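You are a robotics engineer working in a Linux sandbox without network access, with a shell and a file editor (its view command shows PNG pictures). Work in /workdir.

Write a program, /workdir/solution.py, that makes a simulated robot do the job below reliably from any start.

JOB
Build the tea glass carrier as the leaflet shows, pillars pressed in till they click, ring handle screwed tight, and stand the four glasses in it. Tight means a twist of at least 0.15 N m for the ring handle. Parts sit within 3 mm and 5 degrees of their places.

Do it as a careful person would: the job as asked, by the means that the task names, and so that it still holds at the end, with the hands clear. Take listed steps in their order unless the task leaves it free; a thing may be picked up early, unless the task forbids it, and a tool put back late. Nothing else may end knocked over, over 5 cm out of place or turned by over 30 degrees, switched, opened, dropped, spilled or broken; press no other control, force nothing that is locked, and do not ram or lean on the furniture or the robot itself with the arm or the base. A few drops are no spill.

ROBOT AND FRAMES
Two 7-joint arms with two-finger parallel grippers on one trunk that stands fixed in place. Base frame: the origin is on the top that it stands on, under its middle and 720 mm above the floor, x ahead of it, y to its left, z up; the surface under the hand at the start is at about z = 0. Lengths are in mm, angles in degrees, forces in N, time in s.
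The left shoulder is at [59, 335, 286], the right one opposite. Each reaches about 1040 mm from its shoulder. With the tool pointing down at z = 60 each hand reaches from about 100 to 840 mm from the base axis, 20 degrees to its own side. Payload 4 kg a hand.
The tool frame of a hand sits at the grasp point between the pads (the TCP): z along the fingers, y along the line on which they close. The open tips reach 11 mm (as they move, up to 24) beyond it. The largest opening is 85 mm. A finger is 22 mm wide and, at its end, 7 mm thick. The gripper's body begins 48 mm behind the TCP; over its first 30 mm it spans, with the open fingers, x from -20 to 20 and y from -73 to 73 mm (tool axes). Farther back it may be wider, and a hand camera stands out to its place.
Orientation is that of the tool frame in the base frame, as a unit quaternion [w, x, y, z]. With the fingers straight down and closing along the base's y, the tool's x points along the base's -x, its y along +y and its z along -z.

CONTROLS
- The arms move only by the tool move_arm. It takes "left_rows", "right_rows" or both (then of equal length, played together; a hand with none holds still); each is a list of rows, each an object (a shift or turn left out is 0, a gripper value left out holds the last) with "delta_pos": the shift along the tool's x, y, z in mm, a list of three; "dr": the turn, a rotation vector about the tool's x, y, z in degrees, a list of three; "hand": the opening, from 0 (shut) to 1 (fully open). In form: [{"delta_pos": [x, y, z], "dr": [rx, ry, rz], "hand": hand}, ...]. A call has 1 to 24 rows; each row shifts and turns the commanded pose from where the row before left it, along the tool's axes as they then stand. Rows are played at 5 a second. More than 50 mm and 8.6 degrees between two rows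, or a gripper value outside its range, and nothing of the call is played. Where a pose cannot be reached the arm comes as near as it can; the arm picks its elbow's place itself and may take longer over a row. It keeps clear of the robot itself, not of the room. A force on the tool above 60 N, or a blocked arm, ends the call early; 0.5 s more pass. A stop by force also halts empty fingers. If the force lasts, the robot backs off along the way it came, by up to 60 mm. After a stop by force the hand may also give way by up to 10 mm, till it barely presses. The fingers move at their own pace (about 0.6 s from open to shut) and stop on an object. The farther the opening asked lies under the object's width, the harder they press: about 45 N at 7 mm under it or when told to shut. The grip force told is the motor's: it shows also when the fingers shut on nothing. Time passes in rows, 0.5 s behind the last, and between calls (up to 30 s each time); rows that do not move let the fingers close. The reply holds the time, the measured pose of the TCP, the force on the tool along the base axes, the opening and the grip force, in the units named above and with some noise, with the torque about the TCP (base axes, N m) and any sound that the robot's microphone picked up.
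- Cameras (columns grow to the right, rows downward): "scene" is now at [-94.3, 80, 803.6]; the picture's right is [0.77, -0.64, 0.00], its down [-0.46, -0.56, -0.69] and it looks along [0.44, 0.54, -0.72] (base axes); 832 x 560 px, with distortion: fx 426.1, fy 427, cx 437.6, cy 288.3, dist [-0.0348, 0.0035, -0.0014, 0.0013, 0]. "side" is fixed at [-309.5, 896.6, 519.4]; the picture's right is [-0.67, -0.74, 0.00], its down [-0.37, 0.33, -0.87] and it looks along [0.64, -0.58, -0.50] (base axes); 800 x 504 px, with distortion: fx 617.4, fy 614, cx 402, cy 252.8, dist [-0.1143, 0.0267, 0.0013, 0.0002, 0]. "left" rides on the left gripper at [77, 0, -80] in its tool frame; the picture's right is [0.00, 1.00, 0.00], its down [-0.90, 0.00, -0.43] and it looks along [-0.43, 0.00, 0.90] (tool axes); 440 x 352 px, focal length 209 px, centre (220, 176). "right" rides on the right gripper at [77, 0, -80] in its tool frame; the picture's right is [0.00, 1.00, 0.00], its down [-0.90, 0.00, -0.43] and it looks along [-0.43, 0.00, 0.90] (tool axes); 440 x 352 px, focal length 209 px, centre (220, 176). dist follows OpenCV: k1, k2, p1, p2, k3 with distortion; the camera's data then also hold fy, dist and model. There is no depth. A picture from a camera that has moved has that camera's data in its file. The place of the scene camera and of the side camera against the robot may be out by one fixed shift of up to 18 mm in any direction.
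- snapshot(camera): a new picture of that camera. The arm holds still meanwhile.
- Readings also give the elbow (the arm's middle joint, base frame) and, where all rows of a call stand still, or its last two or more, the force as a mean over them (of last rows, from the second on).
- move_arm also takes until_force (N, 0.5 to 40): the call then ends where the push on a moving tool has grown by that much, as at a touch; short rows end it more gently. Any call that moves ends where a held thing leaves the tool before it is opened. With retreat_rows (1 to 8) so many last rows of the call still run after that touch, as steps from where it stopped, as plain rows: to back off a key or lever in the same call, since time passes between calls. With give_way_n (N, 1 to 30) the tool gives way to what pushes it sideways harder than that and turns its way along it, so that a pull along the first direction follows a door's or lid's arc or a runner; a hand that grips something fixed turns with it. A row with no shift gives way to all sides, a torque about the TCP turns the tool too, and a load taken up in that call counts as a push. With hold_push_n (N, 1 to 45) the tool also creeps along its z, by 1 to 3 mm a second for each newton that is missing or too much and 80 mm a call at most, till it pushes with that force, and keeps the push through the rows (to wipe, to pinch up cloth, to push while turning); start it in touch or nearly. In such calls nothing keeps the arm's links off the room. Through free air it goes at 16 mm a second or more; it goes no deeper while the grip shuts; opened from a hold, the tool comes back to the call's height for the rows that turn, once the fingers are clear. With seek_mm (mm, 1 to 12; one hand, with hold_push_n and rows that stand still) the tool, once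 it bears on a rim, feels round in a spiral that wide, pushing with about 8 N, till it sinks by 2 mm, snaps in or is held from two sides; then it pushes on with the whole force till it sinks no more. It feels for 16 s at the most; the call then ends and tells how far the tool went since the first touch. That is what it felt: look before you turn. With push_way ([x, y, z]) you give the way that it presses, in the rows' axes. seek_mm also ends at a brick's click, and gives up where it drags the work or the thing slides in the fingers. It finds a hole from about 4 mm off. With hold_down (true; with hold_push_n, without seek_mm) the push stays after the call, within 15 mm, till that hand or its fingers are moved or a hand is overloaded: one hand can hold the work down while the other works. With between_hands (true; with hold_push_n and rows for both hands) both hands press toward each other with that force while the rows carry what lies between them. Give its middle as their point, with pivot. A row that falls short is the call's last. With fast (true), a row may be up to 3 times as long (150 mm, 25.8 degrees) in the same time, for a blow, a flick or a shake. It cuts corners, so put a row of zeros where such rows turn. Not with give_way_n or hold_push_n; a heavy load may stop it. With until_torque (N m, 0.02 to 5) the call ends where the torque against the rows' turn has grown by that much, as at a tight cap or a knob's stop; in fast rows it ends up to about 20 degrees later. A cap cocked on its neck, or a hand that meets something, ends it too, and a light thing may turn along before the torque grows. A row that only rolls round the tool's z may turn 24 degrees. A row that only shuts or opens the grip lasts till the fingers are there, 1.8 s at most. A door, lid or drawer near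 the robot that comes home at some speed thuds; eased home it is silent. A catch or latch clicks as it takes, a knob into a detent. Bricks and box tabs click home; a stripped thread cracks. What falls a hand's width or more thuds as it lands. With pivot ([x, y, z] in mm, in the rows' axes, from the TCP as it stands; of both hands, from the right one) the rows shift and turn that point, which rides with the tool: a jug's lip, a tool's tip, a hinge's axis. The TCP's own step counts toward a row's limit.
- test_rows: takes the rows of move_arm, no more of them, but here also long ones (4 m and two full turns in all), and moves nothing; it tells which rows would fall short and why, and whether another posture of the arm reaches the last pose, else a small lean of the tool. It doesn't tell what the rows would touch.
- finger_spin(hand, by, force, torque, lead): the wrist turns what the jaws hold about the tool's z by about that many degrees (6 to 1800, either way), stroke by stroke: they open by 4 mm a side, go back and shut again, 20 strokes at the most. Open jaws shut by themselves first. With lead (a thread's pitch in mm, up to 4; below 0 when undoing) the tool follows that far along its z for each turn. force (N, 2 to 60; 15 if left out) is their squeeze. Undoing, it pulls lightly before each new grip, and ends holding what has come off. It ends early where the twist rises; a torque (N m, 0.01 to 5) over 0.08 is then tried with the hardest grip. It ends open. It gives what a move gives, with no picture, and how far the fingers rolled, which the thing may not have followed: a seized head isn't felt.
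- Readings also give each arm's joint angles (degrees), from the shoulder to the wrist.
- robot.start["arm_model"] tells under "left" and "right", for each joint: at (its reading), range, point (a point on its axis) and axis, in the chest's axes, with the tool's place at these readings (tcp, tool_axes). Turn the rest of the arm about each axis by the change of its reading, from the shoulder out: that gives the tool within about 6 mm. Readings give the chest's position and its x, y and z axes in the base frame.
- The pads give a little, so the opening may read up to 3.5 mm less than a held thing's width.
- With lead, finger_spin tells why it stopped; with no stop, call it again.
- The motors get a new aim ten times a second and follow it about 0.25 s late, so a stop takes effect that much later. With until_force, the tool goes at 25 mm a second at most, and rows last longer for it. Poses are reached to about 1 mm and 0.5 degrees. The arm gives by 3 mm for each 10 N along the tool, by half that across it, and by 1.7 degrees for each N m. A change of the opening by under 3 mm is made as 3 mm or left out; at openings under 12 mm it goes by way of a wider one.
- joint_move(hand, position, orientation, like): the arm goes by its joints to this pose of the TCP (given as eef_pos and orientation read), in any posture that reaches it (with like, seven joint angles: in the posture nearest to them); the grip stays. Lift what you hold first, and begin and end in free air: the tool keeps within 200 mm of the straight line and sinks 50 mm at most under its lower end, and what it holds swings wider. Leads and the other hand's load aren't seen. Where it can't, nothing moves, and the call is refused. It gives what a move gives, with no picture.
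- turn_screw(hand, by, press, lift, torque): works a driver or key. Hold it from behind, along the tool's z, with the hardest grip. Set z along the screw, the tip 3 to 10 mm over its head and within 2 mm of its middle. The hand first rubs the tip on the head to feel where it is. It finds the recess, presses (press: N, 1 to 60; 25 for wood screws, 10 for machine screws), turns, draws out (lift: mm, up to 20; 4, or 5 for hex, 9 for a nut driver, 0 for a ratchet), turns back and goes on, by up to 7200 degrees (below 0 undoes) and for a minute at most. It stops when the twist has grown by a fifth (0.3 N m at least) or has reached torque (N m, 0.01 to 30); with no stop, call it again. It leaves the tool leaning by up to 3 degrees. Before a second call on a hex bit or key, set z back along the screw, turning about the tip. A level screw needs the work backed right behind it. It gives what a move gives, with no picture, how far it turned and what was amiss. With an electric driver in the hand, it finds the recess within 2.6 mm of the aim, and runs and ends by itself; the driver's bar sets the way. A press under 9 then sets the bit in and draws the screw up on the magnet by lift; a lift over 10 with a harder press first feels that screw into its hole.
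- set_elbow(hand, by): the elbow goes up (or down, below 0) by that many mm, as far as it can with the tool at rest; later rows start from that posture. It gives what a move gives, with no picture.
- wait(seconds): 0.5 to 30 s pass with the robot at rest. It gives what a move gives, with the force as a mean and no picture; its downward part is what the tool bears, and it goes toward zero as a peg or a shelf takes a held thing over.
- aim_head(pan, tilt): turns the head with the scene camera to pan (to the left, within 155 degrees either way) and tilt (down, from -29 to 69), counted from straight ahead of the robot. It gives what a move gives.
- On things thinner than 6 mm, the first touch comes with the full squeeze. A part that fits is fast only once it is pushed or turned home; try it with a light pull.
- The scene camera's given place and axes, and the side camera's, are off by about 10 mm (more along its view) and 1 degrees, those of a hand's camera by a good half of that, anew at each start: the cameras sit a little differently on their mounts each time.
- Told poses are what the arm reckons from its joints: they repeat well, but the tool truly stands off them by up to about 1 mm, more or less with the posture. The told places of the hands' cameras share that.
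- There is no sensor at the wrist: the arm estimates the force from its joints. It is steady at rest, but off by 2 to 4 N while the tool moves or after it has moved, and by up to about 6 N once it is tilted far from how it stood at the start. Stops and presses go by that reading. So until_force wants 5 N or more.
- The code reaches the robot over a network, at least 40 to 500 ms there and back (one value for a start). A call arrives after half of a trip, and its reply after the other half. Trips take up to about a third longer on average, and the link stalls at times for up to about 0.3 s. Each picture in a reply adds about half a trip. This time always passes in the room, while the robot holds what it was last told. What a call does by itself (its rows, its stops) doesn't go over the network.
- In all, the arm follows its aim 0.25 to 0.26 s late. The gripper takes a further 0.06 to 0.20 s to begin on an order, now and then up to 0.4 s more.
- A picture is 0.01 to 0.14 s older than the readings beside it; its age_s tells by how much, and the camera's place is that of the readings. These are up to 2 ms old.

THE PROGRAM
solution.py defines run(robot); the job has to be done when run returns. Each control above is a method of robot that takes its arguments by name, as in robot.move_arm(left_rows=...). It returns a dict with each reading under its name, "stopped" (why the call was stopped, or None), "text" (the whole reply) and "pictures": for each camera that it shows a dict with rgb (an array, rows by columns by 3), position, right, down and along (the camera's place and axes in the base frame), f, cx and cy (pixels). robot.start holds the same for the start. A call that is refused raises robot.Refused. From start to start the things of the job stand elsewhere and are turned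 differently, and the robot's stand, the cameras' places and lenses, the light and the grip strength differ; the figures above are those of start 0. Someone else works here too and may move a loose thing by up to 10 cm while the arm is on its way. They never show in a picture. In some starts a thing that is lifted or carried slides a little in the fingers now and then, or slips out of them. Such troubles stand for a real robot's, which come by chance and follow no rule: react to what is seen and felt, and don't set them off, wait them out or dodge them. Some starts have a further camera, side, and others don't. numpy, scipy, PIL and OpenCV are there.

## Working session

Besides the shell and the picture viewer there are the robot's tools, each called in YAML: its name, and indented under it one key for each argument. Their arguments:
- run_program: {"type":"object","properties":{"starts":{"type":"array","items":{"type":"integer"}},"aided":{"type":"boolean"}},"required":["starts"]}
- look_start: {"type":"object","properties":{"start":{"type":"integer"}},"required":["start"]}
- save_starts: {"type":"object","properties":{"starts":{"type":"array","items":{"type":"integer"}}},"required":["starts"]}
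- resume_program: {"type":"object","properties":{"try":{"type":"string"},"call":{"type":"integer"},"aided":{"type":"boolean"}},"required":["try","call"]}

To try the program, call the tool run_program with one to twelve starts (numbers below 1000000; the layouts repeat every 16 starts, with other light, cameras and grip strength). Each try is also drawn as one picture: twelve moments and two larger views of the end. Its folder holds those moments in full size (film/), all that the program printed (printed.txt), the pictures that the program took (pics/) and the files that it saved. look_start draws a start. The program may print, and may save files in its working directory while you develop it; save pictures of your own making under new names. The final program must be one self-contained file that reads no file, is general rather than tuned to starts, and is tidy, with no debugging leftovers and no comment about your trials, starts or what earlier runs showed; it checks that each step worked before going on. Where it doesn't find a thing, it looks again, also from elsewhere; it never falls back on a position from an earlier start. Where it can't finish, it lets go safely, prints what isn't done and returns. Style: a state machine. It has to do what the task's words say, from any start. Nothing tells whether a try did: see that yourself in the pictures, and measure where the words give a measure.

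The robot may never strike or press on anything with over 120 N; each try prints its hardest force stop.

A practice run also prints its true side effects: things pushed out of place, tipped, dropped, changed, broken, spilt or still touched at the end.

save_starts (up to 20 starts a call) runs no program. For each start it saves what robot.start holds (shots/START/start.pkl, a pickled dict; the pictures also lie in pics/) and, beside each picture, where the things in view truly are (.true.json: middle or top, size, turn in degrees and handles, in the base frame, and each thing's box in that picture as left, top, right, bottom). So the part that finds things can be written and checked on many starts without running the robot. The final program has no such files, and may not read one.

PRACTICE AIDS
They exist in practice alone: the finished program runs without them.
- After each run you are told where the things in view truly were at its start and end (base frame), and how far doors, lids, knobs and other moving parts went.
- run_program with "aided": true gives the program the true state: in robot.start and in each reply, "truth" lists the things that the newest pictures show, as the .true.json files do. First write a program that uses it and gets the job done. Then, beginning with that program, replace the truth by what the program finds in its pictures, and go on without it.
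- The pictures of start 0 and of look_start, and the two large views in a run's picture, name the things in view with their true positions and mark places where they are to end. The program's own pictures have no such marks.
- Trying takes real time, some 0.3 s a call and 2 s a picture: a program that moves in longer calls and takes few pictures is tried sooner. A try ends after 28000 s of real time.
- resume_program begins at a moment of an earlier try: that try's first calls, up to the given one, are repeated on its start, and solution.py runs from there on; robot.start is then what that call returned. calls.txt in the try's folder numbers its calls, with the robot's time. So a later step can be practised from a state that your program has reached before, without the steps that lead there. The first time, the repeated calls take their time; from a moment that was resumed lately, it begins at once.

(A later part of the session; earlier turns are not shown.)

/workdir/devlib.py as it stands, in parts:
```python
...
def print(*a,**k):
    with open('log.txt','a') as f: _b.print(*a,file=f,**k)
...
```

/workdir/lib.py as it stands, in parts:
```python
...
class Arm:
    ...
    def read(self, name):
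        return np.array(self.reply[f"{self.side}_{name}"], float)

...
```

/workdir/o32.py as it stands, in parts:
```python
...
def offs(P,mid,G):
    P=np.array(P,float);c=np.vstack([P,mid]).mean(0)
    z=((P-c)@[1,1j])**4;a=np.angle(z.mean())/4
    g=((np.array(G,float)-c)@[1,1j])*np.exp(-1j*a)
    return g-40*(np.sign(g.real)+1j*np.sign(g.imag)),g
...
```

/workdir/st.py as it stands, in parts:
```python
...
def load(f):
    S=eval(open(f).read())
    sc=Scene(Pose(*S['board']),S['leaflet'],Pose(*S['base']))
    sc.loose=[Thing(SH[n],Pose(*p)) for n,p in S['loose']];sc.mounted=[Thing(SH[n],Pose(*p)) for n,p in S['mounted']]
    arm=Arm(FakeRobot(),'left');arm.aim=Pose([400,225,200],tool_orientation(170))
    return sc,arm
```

run_program:
  starts: [300,301,302,303,304,305,306,307,308,309,310,311]

```text
start 300: the program ran to its end; ended at 893 s after 664 calls; force stops 0; side effects: none; picture: runs/030_start300/film.png
truly, at the start (base frame, mm): teal hole plate middle [249.0, 225.0, 22.0], turned -90.0 degrees; red sleeve middle [494.0, 94.0, 34.0], turned -4.0 degrees; tea glass middle [211.0, 393.0, 52.0], turned 101.0 degrees; tea glass middle [312.0, 362.0, 52.0], turned -84.0 degrees; tea glass middle [396.0, 403.0, 52.0], turned 17.0 degrees; tea glass middle [497.0, 344.0, 52.0], turned -170.0 degrees; brass pillar middle [217.0, 107.0, 41.0], turned -90.0 degrees; brass pillar middle [217.0, 52.0, 41.0], turned -90.0 degrees; brass pillar middle [272.0, 107.0, 41.0], turned -90.0 degrees; brass pillar middle [272.0, 52.0, 41.0], turned -90.0 degrees; ring handle middle [397.0, 91.0, 18.0], turned 149.0 degrees; mug middle [383.0, 575.0, 124.0], turned -128.0 degrees; mug middle [314.0, 582.0, 124.0], turned -114.0 degrees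; tea cup middle [473.0, 581.0, 116.0], turned -97.0 degrees; tea cup middle [547.0, 573.0, 116.0], turned -92.0 degrees; serving tray middle [450.0, 650.0, 100.0], turned -90.0 degrees
truly, at the end (base frame, mm): teal hole plate middle [429.0, 224.0, 74.0], turned -90.0 degrees; red sleeve middle [429.0, 224.0, 102.0], turned 10.0 degrees; tea glass middle [471.0, 264.0, 72.0], turned 115.0 degrees; tea glass middle [389.0, 265.0, 72.0], turned -55.0 degrees; tea glass middle [470.0, 183.0, 72.0], turned 46.0 degrees; tea glass middle [388.0, 184.0, 72.0], turned 145.0 degrees; brass pillar middle [366.0, 224.0, 49.0], turned -60.0 degrees; brass pillar middle [430.0, 288.0, 49.0], turned -75.0 degrees; brass pillar middle [429.0, 160.0, 49.0], turned -61.0 degrees; brass pillar middle [494.0, 224.0, 49.0], turned -91.0 degrees; ring handle middle [430.0, 224.0, 157.0], turned -113.0 degrees; carrier base middle [430.0, 224.0, 73.0], turned -90.0 degrees; pale parts board middle [343.0, 225.0, 11.0], turned -90.0 degrees; tea bag middle [382.0, -325.0, 4.0], turned 24.0 degrees; saucer middle [275.0, -270.0, 9.0], turned -90.0 degrees; milk jug middle [480.0, -200.0, 50.0], turned 60.0 degrees
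The carrier is built and the four glasses stand in it.

start 301: the program ran to its end; ended at 950 s after 721 calls; force stops 0; side effects: none; picture: runs/030_start301/film.png
truly, at the start (base frame, mm): teal hole plate middle [199.0, 175.0, 22.0], turned -90.0 degrees; red sleeve middle [456.0, -23.0, 34.0], turned -153.0 degrees; tea glass middle [164.0, 330.0, 52.0], turned -90.0 degrees; tea glass middle [249.0, 330.0, 52.0], turned -90.0 degrees; tea glass middle [334.0, 302.0, 52.0], turned -172.0 degrees; tea glass middle [433.0, 322.0, 52.0], turned 47.0 degrees; brass pillar middle [167.0, 57.0, 41.0], turned -90.0 degrees; brass pillar middle [167.0, 2.0, 41.0], turned -90.0 degrees; brass pillar middle [222.0, 57.0, 41.0], turned -90.0 degrees; brass pillar middle [222.0, 2.0, 41.0], turned -90.0 degrees; ring handle middle [400.0, -20.0, 18.0], turned -85.0 degrees; tea cup middle [423.0, 531.0, 116.0], turned -97.0 degrees; tea cup middle [497.0, 523.0, 116.0], turned -92.0 degrees; mug middle [333.0, 525.0, 124.0], turned -128.0 degrees; peanut packet middle [500.0, 660.0, 128.0], turned -91.0 degrees; serving tray middle [400.0, 600.0, 100.0], turned -90.0 degrees
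truly, at the end (base frame, mm): teal hole plate middle [380.0, 172.0, 74.0], turned -89.0 degrees; red sleeve middle [381.0, 172.0, 102.0], turned -136.0 degrees; tea glass middle [339.0, 211.0, 72.0], turned 31.0 degrees; tea glass middle [421.0, 133.0, 72.0], turned -119.0 degrees; tea glass middle [341.0, 131.0, 72.0], turned -171.0 degrees; tea glass middle [420.0, 213.0, 72.0], turned 93.0 degrees; brass pillar middle [379.0, 236.0, 49.0], turned -14.0 degrees; brass pillar middle [317.0, 171.0, 49.0], turned -88.0 degrees; brass pillar middle [382.0, 108.0, 49.0], turned -58.0 degrees; brass pillar middle [444.0, 173.0, 49.0], turned -88.0 degrees; ring handle middle [380.0, 172.0, 157.0], turned -156.0 degrees; carrier base middle [380.0, 172.0, 73.0], turned -89.0 degrees; pale parts board middle [294.0, 174.0, 11.0], turned -90.0 degrees; milk jug middle [430.0, -250.0, 50.0], turned 60.0 degrees; glass carrier leaflet middle [615.0, 175.0, 133.0], turned -90.0 degrees; tea bag middle [332.0, -375.0, 4.0], turned 24.0 degrees
The carrier is built and the four glasses stand in it.

start 302: the program ran to its end; ended at 1221 s after 688 calls; force stops 0; side effects: none; picture: runs/030_start302/film.png
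truly, at the start (base frame, mm): teal hole plate middle [249.0, 225.0, 22.0], turned -90.0 degrees; red sleeve middle [481.0, 23.0, 34.0], turned 160.0 degrees; tea glass middle [208.0, 344.0, 52.0], turned 3.0 degrees; tea glass middle [299.0, 380.0, 52.0], turned -90.0 degrees; tea glass middle [392.0, 359.0, 52.0], turned -61.0 degrees; tea glass middle [548.0, 378.0, 43.0], turned -100.0 degrees; brass pillar middle [217.0, 107.0, 41.0], turned -90.0 degrees; brass pillar middle [217.0, 52.0, 41.0], turned -90.0 degrees; brass pillar middle [272.0, 107.0, 41.0], turned -90.0 degrees; brass pillar middle [272.0, 52.0, 41.0], turned -90.0 degrees; ring handle middle [526.0, 59.0, 13.0], turned -76.0 degrees; mug middle [383.0, 575.0, 124.0], turned -128.0 degrees; tea cup middle [473.0, 581.0, 116.0], turned -97.0 degrees; mug middle [314.0, 582.0, 124.0], turned -114.0 degrees; serving tray middle [450.0, 650.0, 100.0], turned -90.0 degrees; mixture packet middle [483.0, 720.0, 108.0], turned 178.0 degrees
truly, at the end (base frame, mm): teal hole plate middle [433.0, 224.0, 74.0], turned -85.0 degrees; red sleeve middle [433.0, 224.0, 102.0], turned 179.0 degrees; tea glass middle [476.0, 187.0, 72.0], turned -22.0 degrees; tea glass middle [388.0, 260.0, 72.0], turned -70.0 degrees; tea glass middle [469.0, 266.0, 72.0], turned -116.0 degrees; tea glass middle [396.0, 180.0, 72.0], turned 97.0 degrees; brass pillar middle [369.0, 218.0, 49.0], turned -85.0 degrees; brass pillar middle [427.0, 287.0, 49.0], turned -10.0 degrees; brass pillar middle [438.0, 160.0, 49.0], turned -55.0 degrees; brass pillar middle [496.0, 229.0, 49.0], turned -85.0 degrees; ring handle middle [432.0, 224.0, 157.0], turned -129.0 degrees; carrier base middle [432.0, 224.0, 73.0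], turned -85.0 degrees; pale parts board middle [344.0, 224.0, 11.0], turned -90.0 degrees; glass carrier leaflet middle [665.0, 225.0, 133.0], turned -90.0 degrees; tea bag middle [382.0, -325.0, 4.0], turned 24.0 degrees; saucer middle [275.0, -270.0, 9.0], turned -90.0 degrees
The carrier is built and the four glasses stand in it.

start 303: the program ran to its end; ended at 1154 s after 825 calls; force stops 0; side effects: none; picture: runs/030_start303/film.png
truly, at the start (base frame, mm): teal hole plate middle [249.0, 225.0, 22.0], turned -90.0 degrees; red sleeve middle [499.0, 113.0, 34.0], turned 28.0 degrees; tea glass middle [130.0, 406.0, 23.0], turned 108.0 degrees; tea glass middle [299.0, 380.0, 52.0], turned -90.0 degrees; tea glass middle [420.0, 386.0, 52.0], turned -36.0 degrees; tea glass middle [506.0, 340.0, 52.0], turned 0.0 degrees; brass pillar middle [217.0, 107.0, 41.0], turned -90.0 degrees; brass pillar middle [217.0, 52.0, 41.0], turned -90.0 degrees; brass pillar middle [272.0, 107.0, 41.0], turned -90.0 degrees; brass pillar middle [272.0, 52.0, 41.0], turned -90.0 degrees; ring handle middle [484.0, 20.0, 13.0], turned -171.0 degrees; milk jug middle [480.0, -200.0, 50.0], turned 60.0 degrees; teapot lid middle [651.0, -213.0, 110.0], turned 70.0 degrees; mug middle [383.0, 575.0, 124.0], turned -128.0 degrees; tea bag middle [460.0, -325.0, 4.0], turned -70.0 degrees; mug middle [314.0, 582.0, 124.0], turned -114.0 degrees
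truly, at the end (base frame, mm): teal hole plate middle [427.0, 223.0, 74.0], turned -88.0 degrees; red sleeve middle [427.0, 224.0, 102.0], turned 48.0 degrees; tea glass middle [389.0, 181.0, 72.0], turned 8.0 degrees; tea glass middle [467.0, 264.0, 72.0], turned -117.0 degrees; tea glass middle [470.0, 185.0, 72.0], turned -109.0 degrees; tea glass middle [386.0, 262.0, 72.0], turned 107.0 degrees; brass pillar middle [430.0, 160.0, 49.0], turned -43.0 degrees; brass pillar middle [426.0, 288.0, 49.0], turned -83.0 degrees; brass pillar middle [364.0, 222.0, 49.0], turned -74.0 degrees; brass pillar middle [492.0, 226.0, 49.0], turned -73.0 degrees; ring handle middle [428.0, 224.0, 157.0], turned 36.0 degrees; carrier base middle [428.0, 224.0, 73.0], turned -88.0 degrees; pale parts board middle [343.0, 225.0, 11.0], turned -90.0 degrees; glass carrier leaflet middle [665.0, 225.0, 133.0], turned -90.0 degrees; tea bag middle [382.0, -325.0, 4.0], turned 24.0 degrees; saucer middle [275.0, -270.0, 9.0], turned -90.0 degrees
Setback: the move was stopped (stopped in row 4 (left hand): the held thing left the tool; the commanded pose is now the measured one).
Setback: the move was stopped (stopped in row 14 (left hand): the held thing left the tool; the commanded pose is now the measured one).
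The carrier is built and the four glasses stand in it.

start 304: the program ran to its end; ended at 1013 s after 766 calls; force stops 0; side effects: none; picture: runs/030_start304/film.png
truly, at the start (base frame, mm): teal hole plate middle [249.0, 425.0, 22.0], turned -90.0 degrees; red sleeve middle [504.0, 252.0, 34.0], turned 98.0 degrees; tea glass middle [107.0, 595.0, 23.0], turned 92.0 degrees; tea glass middle [309.0, 605.0, 52.0], turned 90.0 degrees; tea glass middle [384.0, 580.0, 52.0], turned -90.0 degrees; tea glass middle [551.0, 562.0, 44.0], turned -165.0 degrees; brass pillar middle [217.0, 307.0, 41.0], turned -90.0 degrees; brass pillar middle [217.0, 252.0, 41.0], turned -90.0 degrees; brass pillar middle [272.0, 307.0, 41.0], turned -90.0 degrees; brass pillar middle [272.0, 252.0, 41.0], turned -90.0 degrees; ring handle middle [397.0, 287.0, 18.0], turned -47.0 degrees; mug middle [314.0, 782.0, 124.0], turned -114.0 degrees; mug middle [383.0, 775.0, 124.0], turned -128.0 degrees; paper napkin middle [326.0, 899.0, 92.0], its own corners [[257.0, 966.0, 117.0], [254.0, 831.0, 114.0], [404.0, 831.0, 88.0], [404.0, 967.0, 88.0]], 100% lying open; paper napkin middle [326.0, 899.0, 90.0], its own corners [[257.0, 967.0, 115.0], [254.0, 831.0, 112.0], [405.0, 832.0, 87.0], [404.0, 968.0, 87.0]], 98% lying open; paper napkin middle [326.0, 899.0, 89.0], its own corners [[256.0, 966.0, 113.0], [254.0, 831.0, 111.0], [404.0, 831.0, 86.0], [404.0, 967.0, 86.0]], 100% lying open
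truly, at the end (base frame, mm): teal hole plate middle [429.0, 425.0, 74.0], turned -89.0 degrees; red sleeve middle [428.0, 425.0, 102.0], turned 129.0 degrees; tea glass middle [390.0, 385.0, 72.0], turned -74.0 degrees; tea glass middle [468.0, 387.0, 72.0], turned 32.0 degrees; tea glass middle [389.0, 465.0, 72.0], turned -104.0 degrees; tea glass middle [469.0, 466.0, 72.0], turned -170.0 degrees; brass pillar middle [493.0, 427.0, 49.0], turned -74.0 degrees; brass pillar middle [431.0, 361.0, 49.0], turned -119.0 degrees; brass pillar middle [428.0, 489.0, 49.0], turned -14.0 degrees; brass pillar middle [365.0, 424.0, 49.0], turned 38.0 degrees; ring handle middle [429.0, 425.0, 157.0], turned -92.0 degrees; carrier base middle [429.0, 425.0, 73.0], turned -89.0 degrees; mug middle [383.0, 775.0, 124.0], turned -128.0 degrees; tea cup middle [473.0, 781.0, 116.0], turned -97.0 degrees; glass carrier leaflet middle [665.0, 425.0, 133.0], turned -90.0 degrees; pale parts board middle [343.0, 425.0, 11.0], turned -90.0 degrees
The carrier is built and the four glasses stand in it.

start 305: the program ran to its end; ended at 888 s after 730 calls; force stops 0; side effects: none; picture: runs/030_start305/film.png
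truly, at the start (base frame, mm): teal hole plate middle [249.0, 225.0, 22.0], turned -90.0 degrees; red sleeve middle [538.0, 137.0, 25.0], turned -114.0 degrees; tea glass middle [185.0, 398.0, 52.0], turned -70.0 degrees; tea glass middle [299.0, 380.0, 52.0], turned -90.0 degrees; tea glass middle [384.0, 380.0, 52.0], turned -90.0 degrees; tea glass middle [469.0, 380.0, 52.0], turned -90.0 degrees; brass pillar middle [217.0, 107.0, 41.0], turned -90.0 degrees; brass pillar middle [217.0, 52.0, 41.0], turned -90.0 degrees; brass pillar middle [272.0, 107.0, 41.0], turned -90.0 degrees; brass pillar middle [272.0, 52.0, 41.0], turned -90.0 degrees; ring handle middle [514.0, 49.0, 13.0], turned -149.0 degrees; tea cup middle [473.0, 581.0, 116.0], turned -97.0 degrees; tea cup middle [547.0, 573.0, 116.0], turned -92.0 degrees; mug middle [383.0, 575.0, 124.0], turned -128.0 degrees; serving tray middle [450.0, 650.0, 100.0], turned -90.0 degrees; mug middle [314.0, 582.0, 124.0], turned -114.0 degrees
truly, at the end (base frame, mm): teal hole plate middle [432.0, 221.0, 74.0], turned -83.0 degrees; red sleeve middle [432.0, 221.0, 102.0], turned -107.0 degrees; tea glass middle [397.0, 178.0, 72.0], turned 146.0 degrees; tea glass middle [466.0, 265.0, 72.0], turned -84.0 degrees; tea glass middle [476.0, 186.0, 72.0], turned -174.0 degrees; tea glass middle [387.0, 257.0, 72.0], turned 6.0 degrees; brass pillar middle [368.0, 213.0, 49.0], turned -84.0 degrees; brass pillar middle [495.0, 228.0, 49.0], turned -39.0 degrees; brass pillar middle [439.0, 157.0, 49.0], turned -54.0 degrees; brass pillar middle [424.0, 284.0, 49.0], turned -9.0 degrees; ring handle middle [431.0, 221.0, 157.0], turned -171.0 degrees; carrier base middle [431.0, 221.0, 73.0], turned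 -83.0 degrees; glass carrier leaflet middle [665.0, 225.0, 133.0], turned -90.0 degrees; pale parts board middle [344.0, 224.0, 11.0], turned -90.0 degrees; tea bag middle [382.0, -325.0, 4.0], turned 24.0 degrees; saucer middle [275.0, -270.0, 9.0], turned -90.0 degrees
The carrier is built and the four glasses stand in it.

start 306: the program ran to its end; ended at 1077 s after 748 calls; force stops 0; side effects: none; picture: runs/030_start306/film.png
truly, at the start (base frame, mm): teal hole plate middle [249.0, 225.0, 22.0], turned -90.0 degrees; red sleeve middle [493.0, 107.0, 34.0], turned 129.0 degrees; tea glass middle [203.0, 349.0, 52.0], turned -14.0 degrees; tea glass middle [299.0, 380.0, 52.0], turned -90.0 degrees; tea glass middle [384.0, 380.0, 52.0], turned -90.0 degrees; tea glass middle [460.0, 354.0, 52.0], turned -84.0 degrees; brass pillar middle [217.0, 107.0, 41.0], turned -90.0 degrees; brass pillar middle [217.0, 52.0, 41.0], turned -90.0 degrees; brass pillar middle [272.0, 107.0, 41.0], turned -90.0 degrees; brass pillar middle [272.0, 52.0, 41.0], turned -90.0 degrees; ring handle middle [384.0, 33.0, 18.0], turned -167.0 degrees; mug middle [314.0, 582.0, 124.0], turned -114.0 degrees; mug middle [383.0, 575.0, 124.0], turned -128.0 degrees; tea cup middle [473.0, 581.0, 116.0], turned -97.0 degrees; serving tray middle [450.0, 650.0, 100.0], turned -90.0 degrees; tea cup middle [547.0, 573.0, 116.0], turned -92.0 degrees
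truly, at the end (base frame, mm): teal hole plate middle [429.0, 223.0, 74.0], turned -90.0 degrees; red sleeve middle [429.0, 223.0, 102.0], turned 144.0 degrees; tea glass middle [390.0, 181.0, 72.0], turned -134.0 degrees; tea glass middle [469.0, 262.0, 72.0], turned -90.0 degrees; tea glass middle [389.0, 261.0, 72.0], turned -74.0 degrees; tea glass middle [470.0, 181.0, 72.0], turned 130.0 degrees; brass pillar middle [431.0, 159.0, 49.0], turned -45.0 degrees; brass pillar middle [429.0, 287.0, 49.0], turned -75.0 degrees; brass pillar middle [366.0, 222.0, 49.0], turned -100.0 degrees; brass pillar middle [494.0, 223.0, 49.0], turned -44.0 degrees; ring handle middle [430.0, 223.0, 157.0], turned -141.0 degrees; carrier base middle [430.0, 223.0, 73.0], turned -89.0 degrees; pale parts board middle [343.0, 224.0, 11.0], turned -90.0 degrees; glass carrier leaflet middle [665.0, 225.0, 133.0], turned -90.0 degrees; tea bag middle [382.0, -325.0, 4.0], turned 24.0 degrees; saucer middle [275.0, -270.0, 9.0], turned -90.0 degrees
Setback: the move was stopped (stopped in row 7 (left hand): the held thing left the tool; the commanded pose is now the measured one).
The carrier is built and the four glasses stand in it.

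start 307: the program ran to its end; ended at 1226 s after 797 calls; force stops 0; side effects: none; picture: runs/030_start307/film.png
truly, at the start (base frame, mm): teal hole plate middle [249.0, 175.0, 22.0], turned -90.0 degrees; red sleeve middle [537.0, 20.0, 11.0], turned -89.0 degrees; tea glass middle [206.0, 338.0, 52.0], turned -95.0 degrees; tea glass middle [299.0, 330.0, 52.0], turned -90.0 degrees; tea glass middle [429.0, 292.0, 52.0], turned -175.0 degrees; tea glass middle [546.0, 319.0, 43.0], turned 79.0 degrees; brass pillar middle [217.0, 57.0, 41.0], turned -90.0 degrees; brass pillar middle [217.0, 2.0, 41.0], turned -90.0 degrees; brass pillar middle [272.0, 57.0, 41.0], turned -90.0 degrees; brass pillar middle [272.0, 2.0, 41.0], turned -90.0 degrees; ring handle middle [411.0, 0.0, 18.0], turned 146.0 degrees; mug middle [383.0, 525.0, 124.0], turned -128.0 degrees; tea cup middle [473.0, 531.0, 116.0], turned -97.0 degrees; mug middle [314.0, 532.0, 124.0], turned -114.0 degrees; tea cup middle [547.0, 523.0, 116.0], turned -92.0 degrees; serving tray middle [450.0, 600.0, 100.0], turned -90.0 degrees
truly, at the end (base frame, mm): teal hole plate middle [425.0, 175.0, 74.0], turned -89.0 degrees; red sleeve middle [425.0, 175.0, 102.0], turned 77.0 degrees; tea glass middle [465.0, 216.0, 72.0], turned -63.0 degrees; tea glass middle [467.0, 137.0, 72.0], turned -104.0 degrees; tea glass middle [385.0, 215.0, 72.0], turned -175.0 degrees; tea glass middle [387.0, 134.0, 72.0], turned -89.0 degrees; brass pillar middle [424.0, 239.0, 49.0], turned 136.0 degrees; brass pillar middle [490.0, 177.0, 49.0], turned -44.0 degrees; brass pillar middle [427.0, 111.0, 49.0], turned -44.0 degrees; brass pillar middle [362.0, 174.0, 49.0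], turned -89.0 degrees; ring handle middle [426.0, 175.0, 157.0], turned -137.0 degrees; carrier base middle [426.0, 175.0, 73.0], turned -89.0 degrees; pale parts board middle [342.0, 175.0, 11.0], turned -90.0 degrees; glass carrier leaflet middle [662.0, 173.0, 133.0], turned -90.0 degrees; milk jug middle [480.0, -250.0, 50.0], turned 60.0 degrees; saucer middle [275.0, -320.0, 9.0], turned -90.0 degrees
The carrier is built and the four glasses stand in it.

start 308: the program ran to its end; ended at 1280 s after 954 calls; force stops 0; side effects: none; picture: runs/030_start308/film.png
truly, at the start (base frame, mm): teal hole plate middle [249.0, 225.0, 22.0], turned -90.0 degrees; red sleeve middle [373.0, 64.0, 34.0], turned -109.0 degrees; tea glass middle [193.0, 396.0, 52.0], turned 175.0 degrees; tea glass middle [299.0, 380.0, 52.0], turned -90.0 degrees; tea glass middle [401.0, 363.0, 52.0], turned 48.0 degrees; tea glass middle [549.0, 370.0, 43.0], turned -139.0 degrees; brass pillar middle [217.0, 107.0, 41.0], turned -90.0 degrees; brass pillar middle [217.0, 52.0, 41.0], turned -90.0 degrees; brass pillar middle [272.0, 107.0, 41.0], turned -90.0 degrees; brass pillar middle [272.0, 52.0, 41.0], turned -90.0 degrees; ring handle middle [490.0, 56.0, 18.0], turned -35.0 degrees; mug middle [383.0, 575.0, 124.0], turned -128.0 degrees; tea cup middle [473.0, 581.0, 116.0], turned -97.0 degrees; tea cup middle [547.0, 573.0, 116.0], turned -92.0 degrees; mug middle [314.0, 582.0, 124.0], turned -114.0 degrees; serving tray middle [450.0, 650.0, 100.0], turned -90.0 degrees
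truly, at the end (base frame, mm): teal hole plate middle [432.0, 221.0, 74.0], turned -88.0 degrees; red sleeve middle [432.0, 221.0, 102.0], turned -74.0 degrees; tea glass middle [472.0, 263.0, 72.0], turned 143.0 degrees; tea glass middle [394.0, 180.0, 72.0], turned -133.0 degrees; tea glass middle [390.0, 260.0, 72.0], turned 55.0 degrees; tea glass middle [475.0, 183.0, 72.0], turned 153.0 degrees; brass pillar middle [430.0, 286.0, 49.0], turned -12.0 degrees; brass pillar middle [368.0, 220.0, 49.0], turned -88.0 degrees; brass pillar middle [496.0, 224.0, 49.0], turned -73.0 degrees; brass pillar middle [435.0, 158.0, 49.0], turned -145.0 degrees; ring handle middle [432.0, 222.0, 157.0], turned -127.0 degrees; carrier base middle [432.0, 222.0, 73.0], turned -88.0 degrees; glass carrier leaflet middle [665.0, 225.0, 133.0], turned -90.0 degrees; pale parts board middle [344.0, 224.0, 11.0], turned -90.0 degrees; tea bag middle [382.0, -325.0, 4.0], turned 24.0 degrees; saucer middle [275.0, -270.0, 9.0], turned -90.0 degrees
Setback: the move was stopped (stopped in row 6 (left hand): the held thing left the tool; the commanded pose is now the measured one).
Setback: the pillar does not go in.
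Setback: the pillar does not go in.
Setback: the pillar does not go in.
The carrier is built and the four glasses stand in it.

start 309: the program ran to its end; ended at 1052 s after 725 calls; force stops 0; side effects: none; picture: runs/030_start309/film.png
truly, at the start (base frame, mm): teal hole plate middle [249.0, 225.0, 22.0], turned -90.0 degrees; red sleeve middle [487.0, 12.0, 34.0], turned 78.0 degrees; tea glass middle [198.0, 396.0, 52.0], turned 85.0 degrees; tea glass middle [306.0, 350.0, 52.0], turned -122.0 degrees; tea glass middle [384.0, 380.0, 52.0], turned -90.0 degrees; tea glass middle [494.0, 387.0, 52.0], turned 28.0 degrees; brass pillar middle [217.0, 107.0, 41.0], turned -90.0 degrees; brass pillar middle [217.0, 52.0, 41.0], turned -90.0 degrees; brass pillar middle [272.0, 107.0, 41.0], turned -90.0 degrees; brass pillar middle [272.0, 52.0, 41.0], turned -90.0 degrees; ring handle middle [366.0, 70.0, 18.0], turned -46.0 degrees; mug middle [383.0, 575.0, 124.0], turned -128.0 degrees; mug middle [314.0, 582.0, 124.0], turned -114.0 degrees; tea cup middle [473.0, 581.0, 116.0], turned -97.0 degrees; sugar bowl lid middle [550.0, -75.0, 76.0], turned -90.0 degrees; carrier base middle [429.0, 225.0, 73.0], turned -90.0 degrees
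truly, at the end (base frame, mm): teal hole plate middle [434.0, 222.0, 74.0], turned -91.0 degrees; red sleeve middle [434.0, 222.0, 102.0], turned 92.0 degrees; tea glass middle [393.0, 183.0, 72.0], turned -66.0 degrees; tea glass middle [473.0, 262.0, 72.0], turned -152.0 degrees; tea glass middle [394.0, 264.0, 72.0], turned -46.0 degrees; tea glass middle [473.0, 181.0, 72.0], turned -138.0 degrees; brass pillar middle [369.0, 223.0, 49.0], turned -91.0 degrees; brass pillar middle [434.0, 286.0, 49.0], turned -15.0 degrees; brass pillar middle [432.0, 158.0, 49.0], turned -61.0 degrees; brass pillar middle [497.0, 222.0, 49.0], turned -90.0 degrees; ring handle middle [433.0, 222.0, 157.0], turned -142.0 degrees; carrier base middle [433.0, 222.0, 73.0], turned -91.0 degrees; pale parts board middle [344.0, 224.0, 11.0], turned -90.0 degrees; glass carrier leaflet middle [665.0, 225.0, 133.0], turned -90.0 degrees; tea bag middle [382.0, -325.0, 4.0], turned 24.0 degrees; saucer middle [275.0, -270.0, 9.0], turned -90.0 degrees
The carrier is built and the four glasses stand in it.

start 310: the program ran to its end; ended at 839 s after 677 calls; force stops 0; side effects: none; picture: runs/030_start310/film.png
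truly, at the start (base frame, mm): teal hole plate middle [249.0, 275.0, 22.0], turned -90.0 degrees; red sleeve middle [534.0, 137.0, 25.0], turned -40.0 degrees; tea glass middle [206.0, 453.0, 52.0], turned 76.0 degrees; tea glass middle [299.0, 430.0, 52.0], turned -90.0 degrees; tea glass middle [384.0, 430.0, 52.0], turned -90.0 degrees; tea glass middle [458.0, 424.0, 52.0], turned -108.0 degrees; brass pillar middle [217.0, 157.0, 41.0], turned -90.0 degrees; brass pillar middle [217.0, 102.0, 41.0], turned -90.0 degrees; brass pillar middle [272.0, 157.0, 41.0], turned -90.0 degrees; brass pillar middle [272.0, 102.0, 41.0], turned -90.0 degrees; ring handle middle [395.0, 81.0, 18.0], turned -28.0 degrees; mug middle [383.0, 625.0, 124.0], turned -128.0 degrees; tea cup middle [473.0, 631.0, 116.0], turned -97.0 degrees; mug middle [314.0, 632.0, 124.0], turned -114.0 degrees; tea cup middle [547.0, 623.0, 116.0], turned -92.0 degrees; serving tray middle [450.0, 700.0, 100.0], turned -90.0 degrees
truly, at the end (base frame, mm): teal hole plate middle [428.0, 275.0, 74.0], turned -88.0 degrees; red sleeve middle [428.0, 275.0, 102.0], turned -23.0 degrees; tea glass middle [390.0, 234.0, 72.0], turned -98.0 degrees; tea glass middle [388.0, 313.0, 72.0], turned -103.0 degrees; tea glass middle [470.0, 234.0, 72.0], turned -118.0 degrees; tea glass middle [467.0, 316.0, 72.0], turned 149.0 degrees; brass pillar middle [430.0, 211.0, 49.0], turned -58.0 degrees; brass pillar middle [427.0, 339.0, 49.0], turned -16.0 degrees; brass pillar middle [365.0, 273.0, 49.0], turned -89.0 degrees; brass pillar middle [493.0, 276.0, 49.0], turned -35.0 degrees; ring handle middle [429.0, 275.0, 157.0], turned -120.0 degrees; carrier base middle [429.0, 275.0, 73.0],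 turned -89.0 degrees; pale parts board middle [343.0, 275.0, 11.0], turned -90.0 degrees; glass carrier leaflet middle [665.0, 275.0, 133.0], turned -90.0 degrees; tea bag middle [382.0, -275.0, 4.0], turned 24.0 degrees; saucer middle [275.0, -220.0, 9.0], turned -90.0 degrees
The carrier is built and the four glasses stand in it.

start 311: the program ran to its end; ended at 1012 s after 664 calls; force stops 0; side effects: none; picture: runs/030_start311/film.png
truly, at the start (base frame, mm): teal hole plate middle [249.0, 225.0, 22.0], turned -90.0 degrees; red sleeve middle [506.0, 19.0, 34.0], turned -61.0 degrees; tea glass middle [190.0, 387.0, 52.0], turned 59.0 degrees; tea glass middle [273.0, 371.0, 52.0], turned 107.0 degrees; tea glass middle [384.0, 380.0, 52.0], turned -90.0 degrees; tea glass middle [469.0, 380.0, 52.0], turned -90.0 degrees; brass pillar middle [217.0, 107.0, 41.0], turned -90.0 degrees; brass pillar middle [217.0, 52.0, 41.0], turned -90.0 degrees; brass pillar middle [272.0, 107.0, 41.0], turned -90.0 degrees; brass pillar middle [272.0, 52.0, 41.0], turned -90.0 degrees; ring handle middle [393.0, 16.0, 16.0], turned 25.0 degrees; mug middle [383.0, 575.0, 124.0], turned -128.0 degrees; mug middle [314.0, 582.0, 124.0], turned -114.0 degrees; tea cup middle [473.0, 581.0, 116.0], turned -97.0 degrees; tea cup middle [547.0, 573.0, 116.0], turned -92.0 degrees; serving tray middle [450.0, 650.0, 100.0], turned -90.0 degrees
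truly, at the end (base frame, mm): teal hole plate middle [428.0, 224.0, 74.0], turned -86.0 degrees; red sleeve middle [428.0, 224.0, 102.0], turned -42.0 degrees; tea glass middle [392.0, 181.0, 72.0], turned -86.0 degrees; tea glass middle [467.0, 266.0, 72.0], turned 112.0 degrees; tea glass middle [472.0, 187.0, 72.0], turned -161.0 degrees; tea glass middle [386.0, 261.0, 72.0], turned 4.0 degrees; brass pillar middle [433.0, 160.0, 49.0], turned -41.0 degrees; brass pillar middle [425.0, 288.0, 49.0], turned -11.0 degrees; brass pillar middle [365.0, 220.0, 49.0], turned -86.0 degrees; brass pillar middle [493.0, 229.0, 49.0], turned -41.0 degrees; ring handle middle [429.0, 224.0, 157.0], turned -134.0 degrees; carrier base middle [429.0, 224.0, 73.0], turned -86.0 degrees; glass carrier leaflet middle [655.0, 216.0, 133.0], turned -90.0 degrees; pale parts board middle [343.0, 225.0, 11.0], turned -90.0 degrees; tea bag middle [382.0, -325.0, 4.0], turned 24.0 degrees; saucer middle [275.0, -270.0, 9.0], turned -90.0 degrees
The carrier is built and the four glasses stand in it.
```

```bash
cd /workdir; cat > o39.py <<'E'
from o32 import *
R={300:([(366,224),(430,288),(429,160),(494,224)],[(430,224)]*2,[(471,264),(389,265),(470,183),(388,184)]),
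301:([(379,236),(317,171),(382,108),(444,173)],[(380,172)]*2,[(339,211),(421,133),(341,131),(420,213)]),
302:([(369,218),(427,287),(438,160),(496,229)],[(432,224)]*2,[(476,187),(388,260),(469,266),(396,180)]),
303:([(430,160),(426,288),(364,222),(492,226)],[(428,224)]*2,[(389,181),(467,264),(470,185),(386,262)]),
304:([(493,427),(431,361),(428,489),(365,424)],[(429,425)]*2,[(390,385),(468,387),(389,465),(469,466)]),
305:([(368,213),(495,228),(439,157),(424,284)],[(431,221)]*2,[(397,178),(466,265),(476,186),(387,257)]),
306:([(431,159),(429,287),(366,222),(494,223)],[(430,223)]*2,[(390,181),(469,262),(389,261),(470,181)]),
307:([(424,239),(490,177),(427,111),(362,174)],[(426,175)]*2,[(465,216),(467,137),(385,215),(387,134)]),
308:([(430,286),(368,220),(496,224),(435,158)],[(432,222)]*2,[(472,263),(394,180),(390,260),(475,183)]),
309:([(369,223),(434,286),(432,158),(497,222)],[(433,222)]*2,[(393,183),(473,262),(394,264),(473,181)]),
310:([(430,211),(427,339),(365,273),(493,276)],[(429,275)]*2,[(390,234),(388,313),(470,234),(467,316)]),
311:([(433,160),(425,288),(365,220),(493,229)],[(429,224)]*2,[(392,181),(467,266),(472,187),(386,261)])}
for k,v in R.items(): print(k,abs(offs(*v)[0]))
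E
python3 o39.py; ls runs/030_start311 runs/030_start311/film; ls runs/030_start308/pics | wc -l; grep -h -o '"name": "glass carrier leaflet"[^}]*' -r shots/7/ shots/3/ | cut -c1-200 | head
```

```text
300 [1.  1.3 0.9 1.7]
301 [0.6 0.2 0.3 0.5]
302 [0.5 1.  1.  0.4]
303 [1.8 1.3 0.8 1.1]
304 [0.8 2.3 1.1 0.8]
305 [1.9 0.4 0.4 1.3]
306 [1.4 1.4 1.5 2.4]
307 [0.1 0.9 0.8 0.3]
308 [1.3 0.7 1.  1.5]
309 [0.6 0.6 1.5 0.8]
310 [0.2 0.9 1.8 0.9]
311 [0.7 1.  0.4 0.6]
runs/030_start311:
calls.txt
film
film.png
pics
printed.txt
solution.py

runs/030_start311/film:
00_0s.png
01_37s.png
02_74s.png
03_120s.png
04_167s.png
05_230s.png
06_354s.png
07_491s.png
08_642s.png
09_753s.png
10_881s.png
11_1012s.png
346
```

View /workdir/runs/030_start311/film.png

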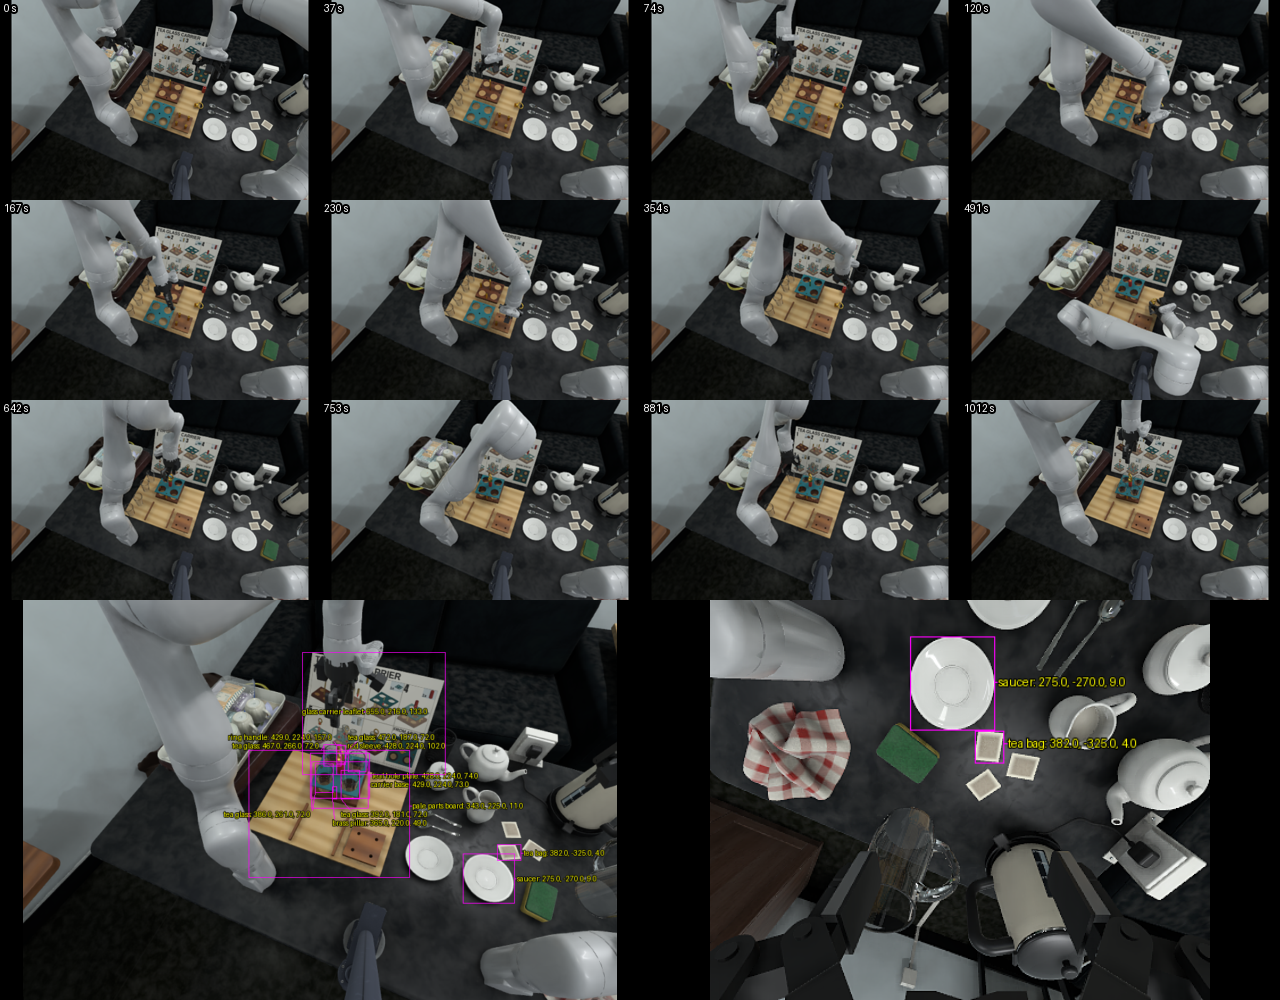

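View /workdir/runs/030_start308/film.png

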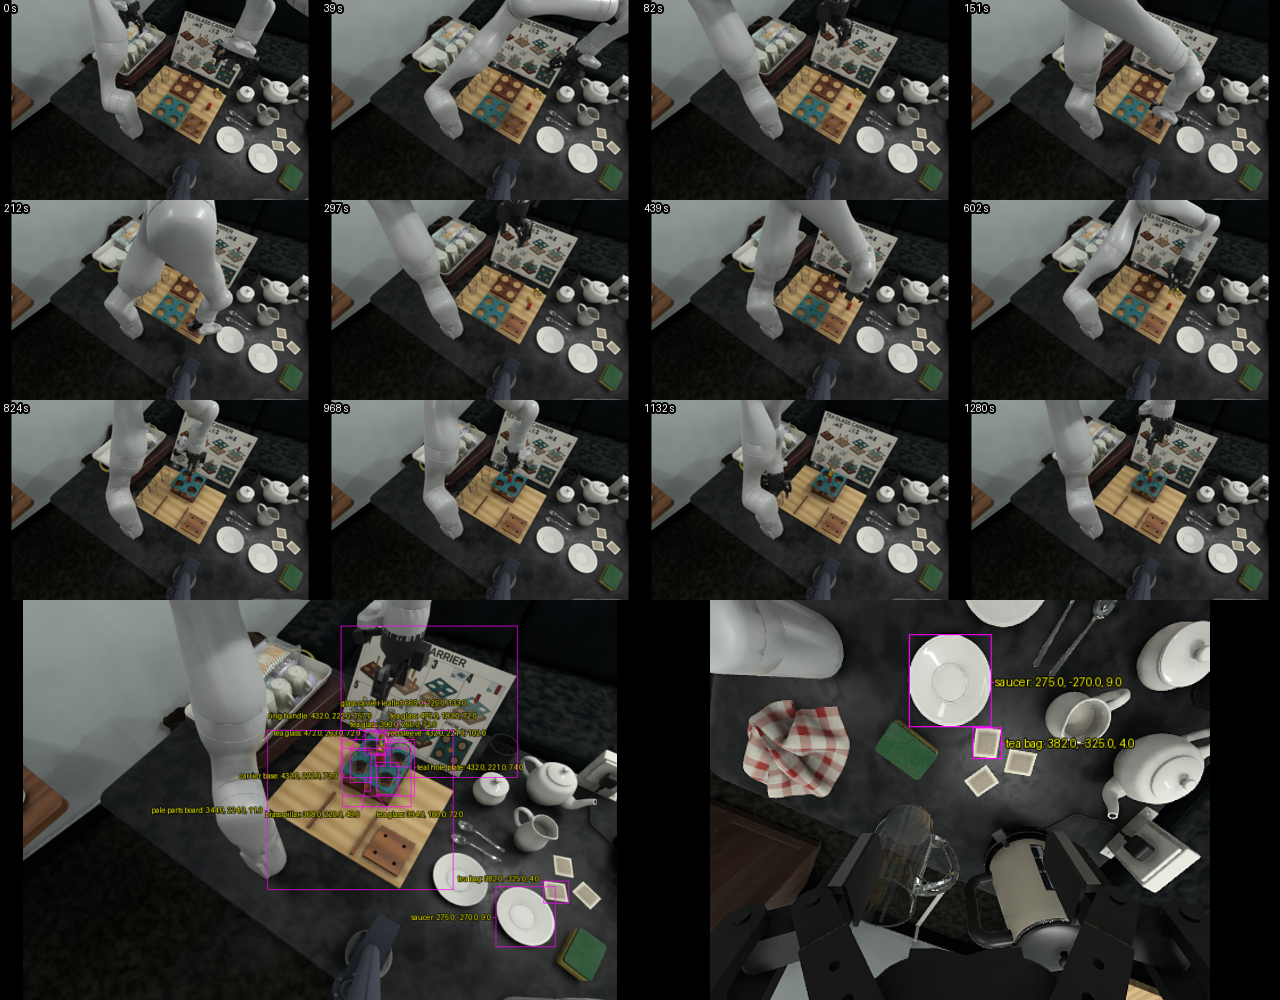

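```bash
cd /workdir; python3 - <<'E'
import cv2,glob,numpy as np
for r in ('311','307'):
    F=sorted(glob.glob(f'runs/030_start{r}/film/*.png'));I=[cv2.imread(f) for f in F];print(I[0].shape)
    H,W=I[0].shape[:2]
    C=[cv2.resize(i[int(H*.08):int(H*.55),int(W*.42):int(W*.8)],None,fx=1.4,fy=1.4) for i in I]
    for c,f in zip(C,F): cv2.putText(c,f.split('/')[-1],(5,20),0,.6,(0,255,255),2)
    cv2.imwrite(f'v/l{r}.png',np.vstack([np.hstack(C[i:i+4]) for i in range(0,12,4)]))
E
```

```text
(400, 640, 3)
(400, 640, 3)
```

save_starts:
  starts: [311,307]

```text
shots/311: start.pkl, pics/000_scene.true.json, pics/000_right.true.json, pics/000_left.true.json, pics/000_side.true.json
shots/307: start.pkl, pics/000_scene.true.json, pics/000_right.true.json, pics/000_left.true.json, pics/000_side.true.json
```

View /workdir/v/l311.png

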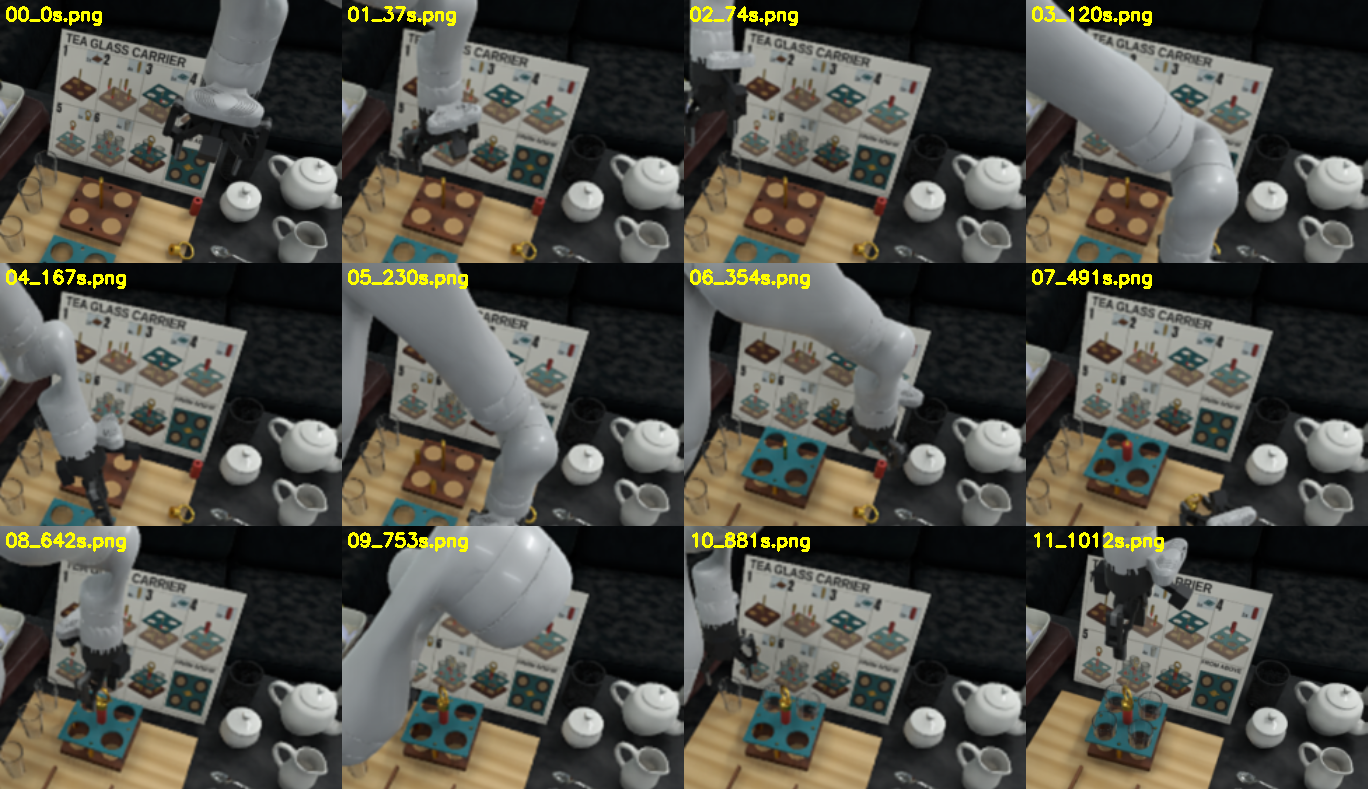

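```bash
cd /workdir; python3 - <<'E'
import json,glob
for s in (311,307):
    for f in glob.glob(f'shots/{s}/pics/*.true.json'):
        d=json.load(open(f));d=d if isinstance(d,list) else d.get('things',d)
        for t in d:
            if isinstance(t,dict) and 'leaflet' in t.get('name',''): print(s,f[-20:],t['centre'])
E
ls runs/030_start308/pics | grep png | tr '\n' ' ' | cut -c1-1500; echo; head -3 runs/030_start308/calls.txt; grep -c . runs/030_start308/calls.txt; grep snapshot runs/030_start308/calls.txt | awk '{printf "%s:%s ", $1,$2}' | cut -c1-1500
```

```text
000_left.png 000_right.png 000_scene.png 000_side.png 006_left.png 010_left.png 013_left.png 015_left.png 017_left.png 020_left.png 022_left.png 027_left.png 032_left.png 035_left.png 039_left.png 042_left.png 048_left.png 055_left.png 060_left.png 067_left.png 071_left.png 075_left.png 080_left.png 083_left.png 088_left.png 091_left.png 094_left.png 099_left.png 1001_left.png 1004_left.png 1008_left.png 103_left.png 107_left.png 113_left.png 116_left.png 118_left.png 132_left.png 134_left.png 148_left.png 153_left.png 157_left.png 159_left.png 173_left.png 176_left.png 190_left.png 194_left.png 198_left.png 200_left.png 222_left.png 226_left.png 230_left.png 237_left.png 241_left.png 245_left.png 249_left.png 253_left.png 256_left.png 259_left.png 265_left.png 269_left.png 272_left.png 276_left.png 279_left.png 283_left.png 286_left.png 290_left.png 296_left.png 299_left.png 301_left.png 314_left.png 317_left.png 331_left.png 334_left.png 338_left.png 341_left.png 345_left.png 348_left.png 350_left.png 363_left.png 365_left.png 367_left.png 389_left.png 393_left.png 395_left.png 418_left.png 422_left.png 424_left.png 447_left.png 451_left.png 461_left.png 465_left.png 469_left.png 473_left.png 475_left.png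 489_left.png 491_left.png 504_left.png 507_left.png 510_left.png 514_left.png 517_left.png 519_left.png 529_left.png 531_left.png 544_left.png 547_left.png 550_left.png 552_left.png 565_left.png 567_left.png 578_left.png 581_left.png 584_left.png 588_left.png 591_left.png 

1 2.8 s move_arm
2 4.1 s move_arm
3 7.6 s move_arm
954
5:11.0 8:16.3 10:19.8 12:22.3 14:24.6 16:27.1 18:30.6 22:35.1 26:39.3 29:41.6 32:44.7 35:47.5 40:55.8 45:68.7 49:73.4 55:86.4 58:89.3 61:123.2 65:127.8 68:131.6 72:135.4 75:138.2 78:141.9 82:145.7 86:150.5 89:154.2 94:159.7 97:162.4 99:164.5 111:179.8 113:181.9 126:197.4 130:200.6 134:205.0 136:207.0 149:222.7 151:224.7 164:240.4 168:243.6 172:247.5 174:249.4 194:276.5 197:279.4 201:287.0 207:301.4 211:306.0 215:309.5 218:313.0 222:316.4 225:319.1 228:322.5 233:329.7 237:333.5 240:336.4 244:340.0 247:343.5 250:376.6 253:380.1 257:383.9 262:395.0 265:397.0 267:398.9 280:414.7 282:416.8 296:434.6 299:437.3 302:439.6 305:442.0 309:446.4 312:449.9 314:451.9 326:466.6 328:468.7 330:470.2 351:496.0 355:498.0 357:500.1 379:527.1 383:529.1 385:531.2 407:558.2 411:564.0 420:574.8 424:579.9 428:583.3 432:589.3 434:591.3 447:607.6 449:609.6 462:626.7 465:629.6 468:632.3 471:635.7 474:639.3 476:641.2 486:653.1 488:655.1 500:670.7 503:673.5 506:675.4 508:677.3 521:693.1 523:695.1 533:708.3 536:711.3 539:714.2 543:718.6 546:721.5 548:723.4 557:733.2 566:742.9 569:745.8 574:752.8 578:757.5 580:759.5 593:779.1 602:790.6 606:796.0 608:797.9 622:819.0 624:821.0 636:843.6 646:863.2 655:881.2 665:900.9 675:920.9 682:937.3 692:957.0 702:977.2 712:989.2 725:1005.7 728:1007.7 731:1010.4 735:1014.8 740:1020.6 744:1027.0 746:1028.9 759:1045.5 761:1047.0 777:1067.1 781:1071.1 785:1075.7 787:1077.6 798:1092.8 800:1094.1 816:1113.7 821:1118.0 826:1124.3 828:1126.2 842:1144.8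 844:1146.1 860:1165.9 864:11
```

```bash
cd /workdir; python3 - <<'E'
import json,glob,cv2,numpy as np
print(open('shots/311/pics/000_scene.true.json').read()[:300]); 
import re
for s in (311,307):
    for f in glob.glob(f'shots/{s}/pics/*.true.json'):
        t=open(f).read();print(s,f[-20:],[re.sub(r'\s+',' ',t[m.start():m.start()+140]) for m in re.finditer('leaflet',t)])
N=[200,222,301,314,317,341,345,348,350,363,365,367,389,395,418,424,447,451,469,475,489,491,504,507]
I=[cv2.imread(f'runs/030_start308/pics/{n:03d}_left.png') for n in N]
for i,n in zip(I,N): cv2.putText(i,str(n),(5,20),0,.7,(0,255,255),2)
I=[cv2.resize(i,None,fx=.75,fy=.75,interpolation=cv2.INTER_AREA) for i in I]
cv2.imwrite('v/a.png',np.vstack([np.hstack(I[i:i+6]) for i in range(0,24,6)]))
E
```

```text
{"time_s": 0.0, "things": [{"name": "teal hole plate", "centre": [249.0, 225.0, 22.0], "size": [150.0, 150.0, 6.0], "yaw": -90.0, "tilt": 0, "foot_top_z": [19.0, 25.0], "box": [368, 279, 459, 362]}, {"name": "red sleeve", "centre": [506.0, 19.0, 34.0], "size": [22.0, 21.0, 50.0], "yaw": -61.0, "tilt
311 s/000_side.true.json []
311 /000_scene.true.json []
311 /000_right.true.json []
311 s/000_left.true.json []
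307 s/000_side.true.json []
307 /000_scene.true.json []
307 /000_right.true.json []
307 s/000_left.true.json []
```

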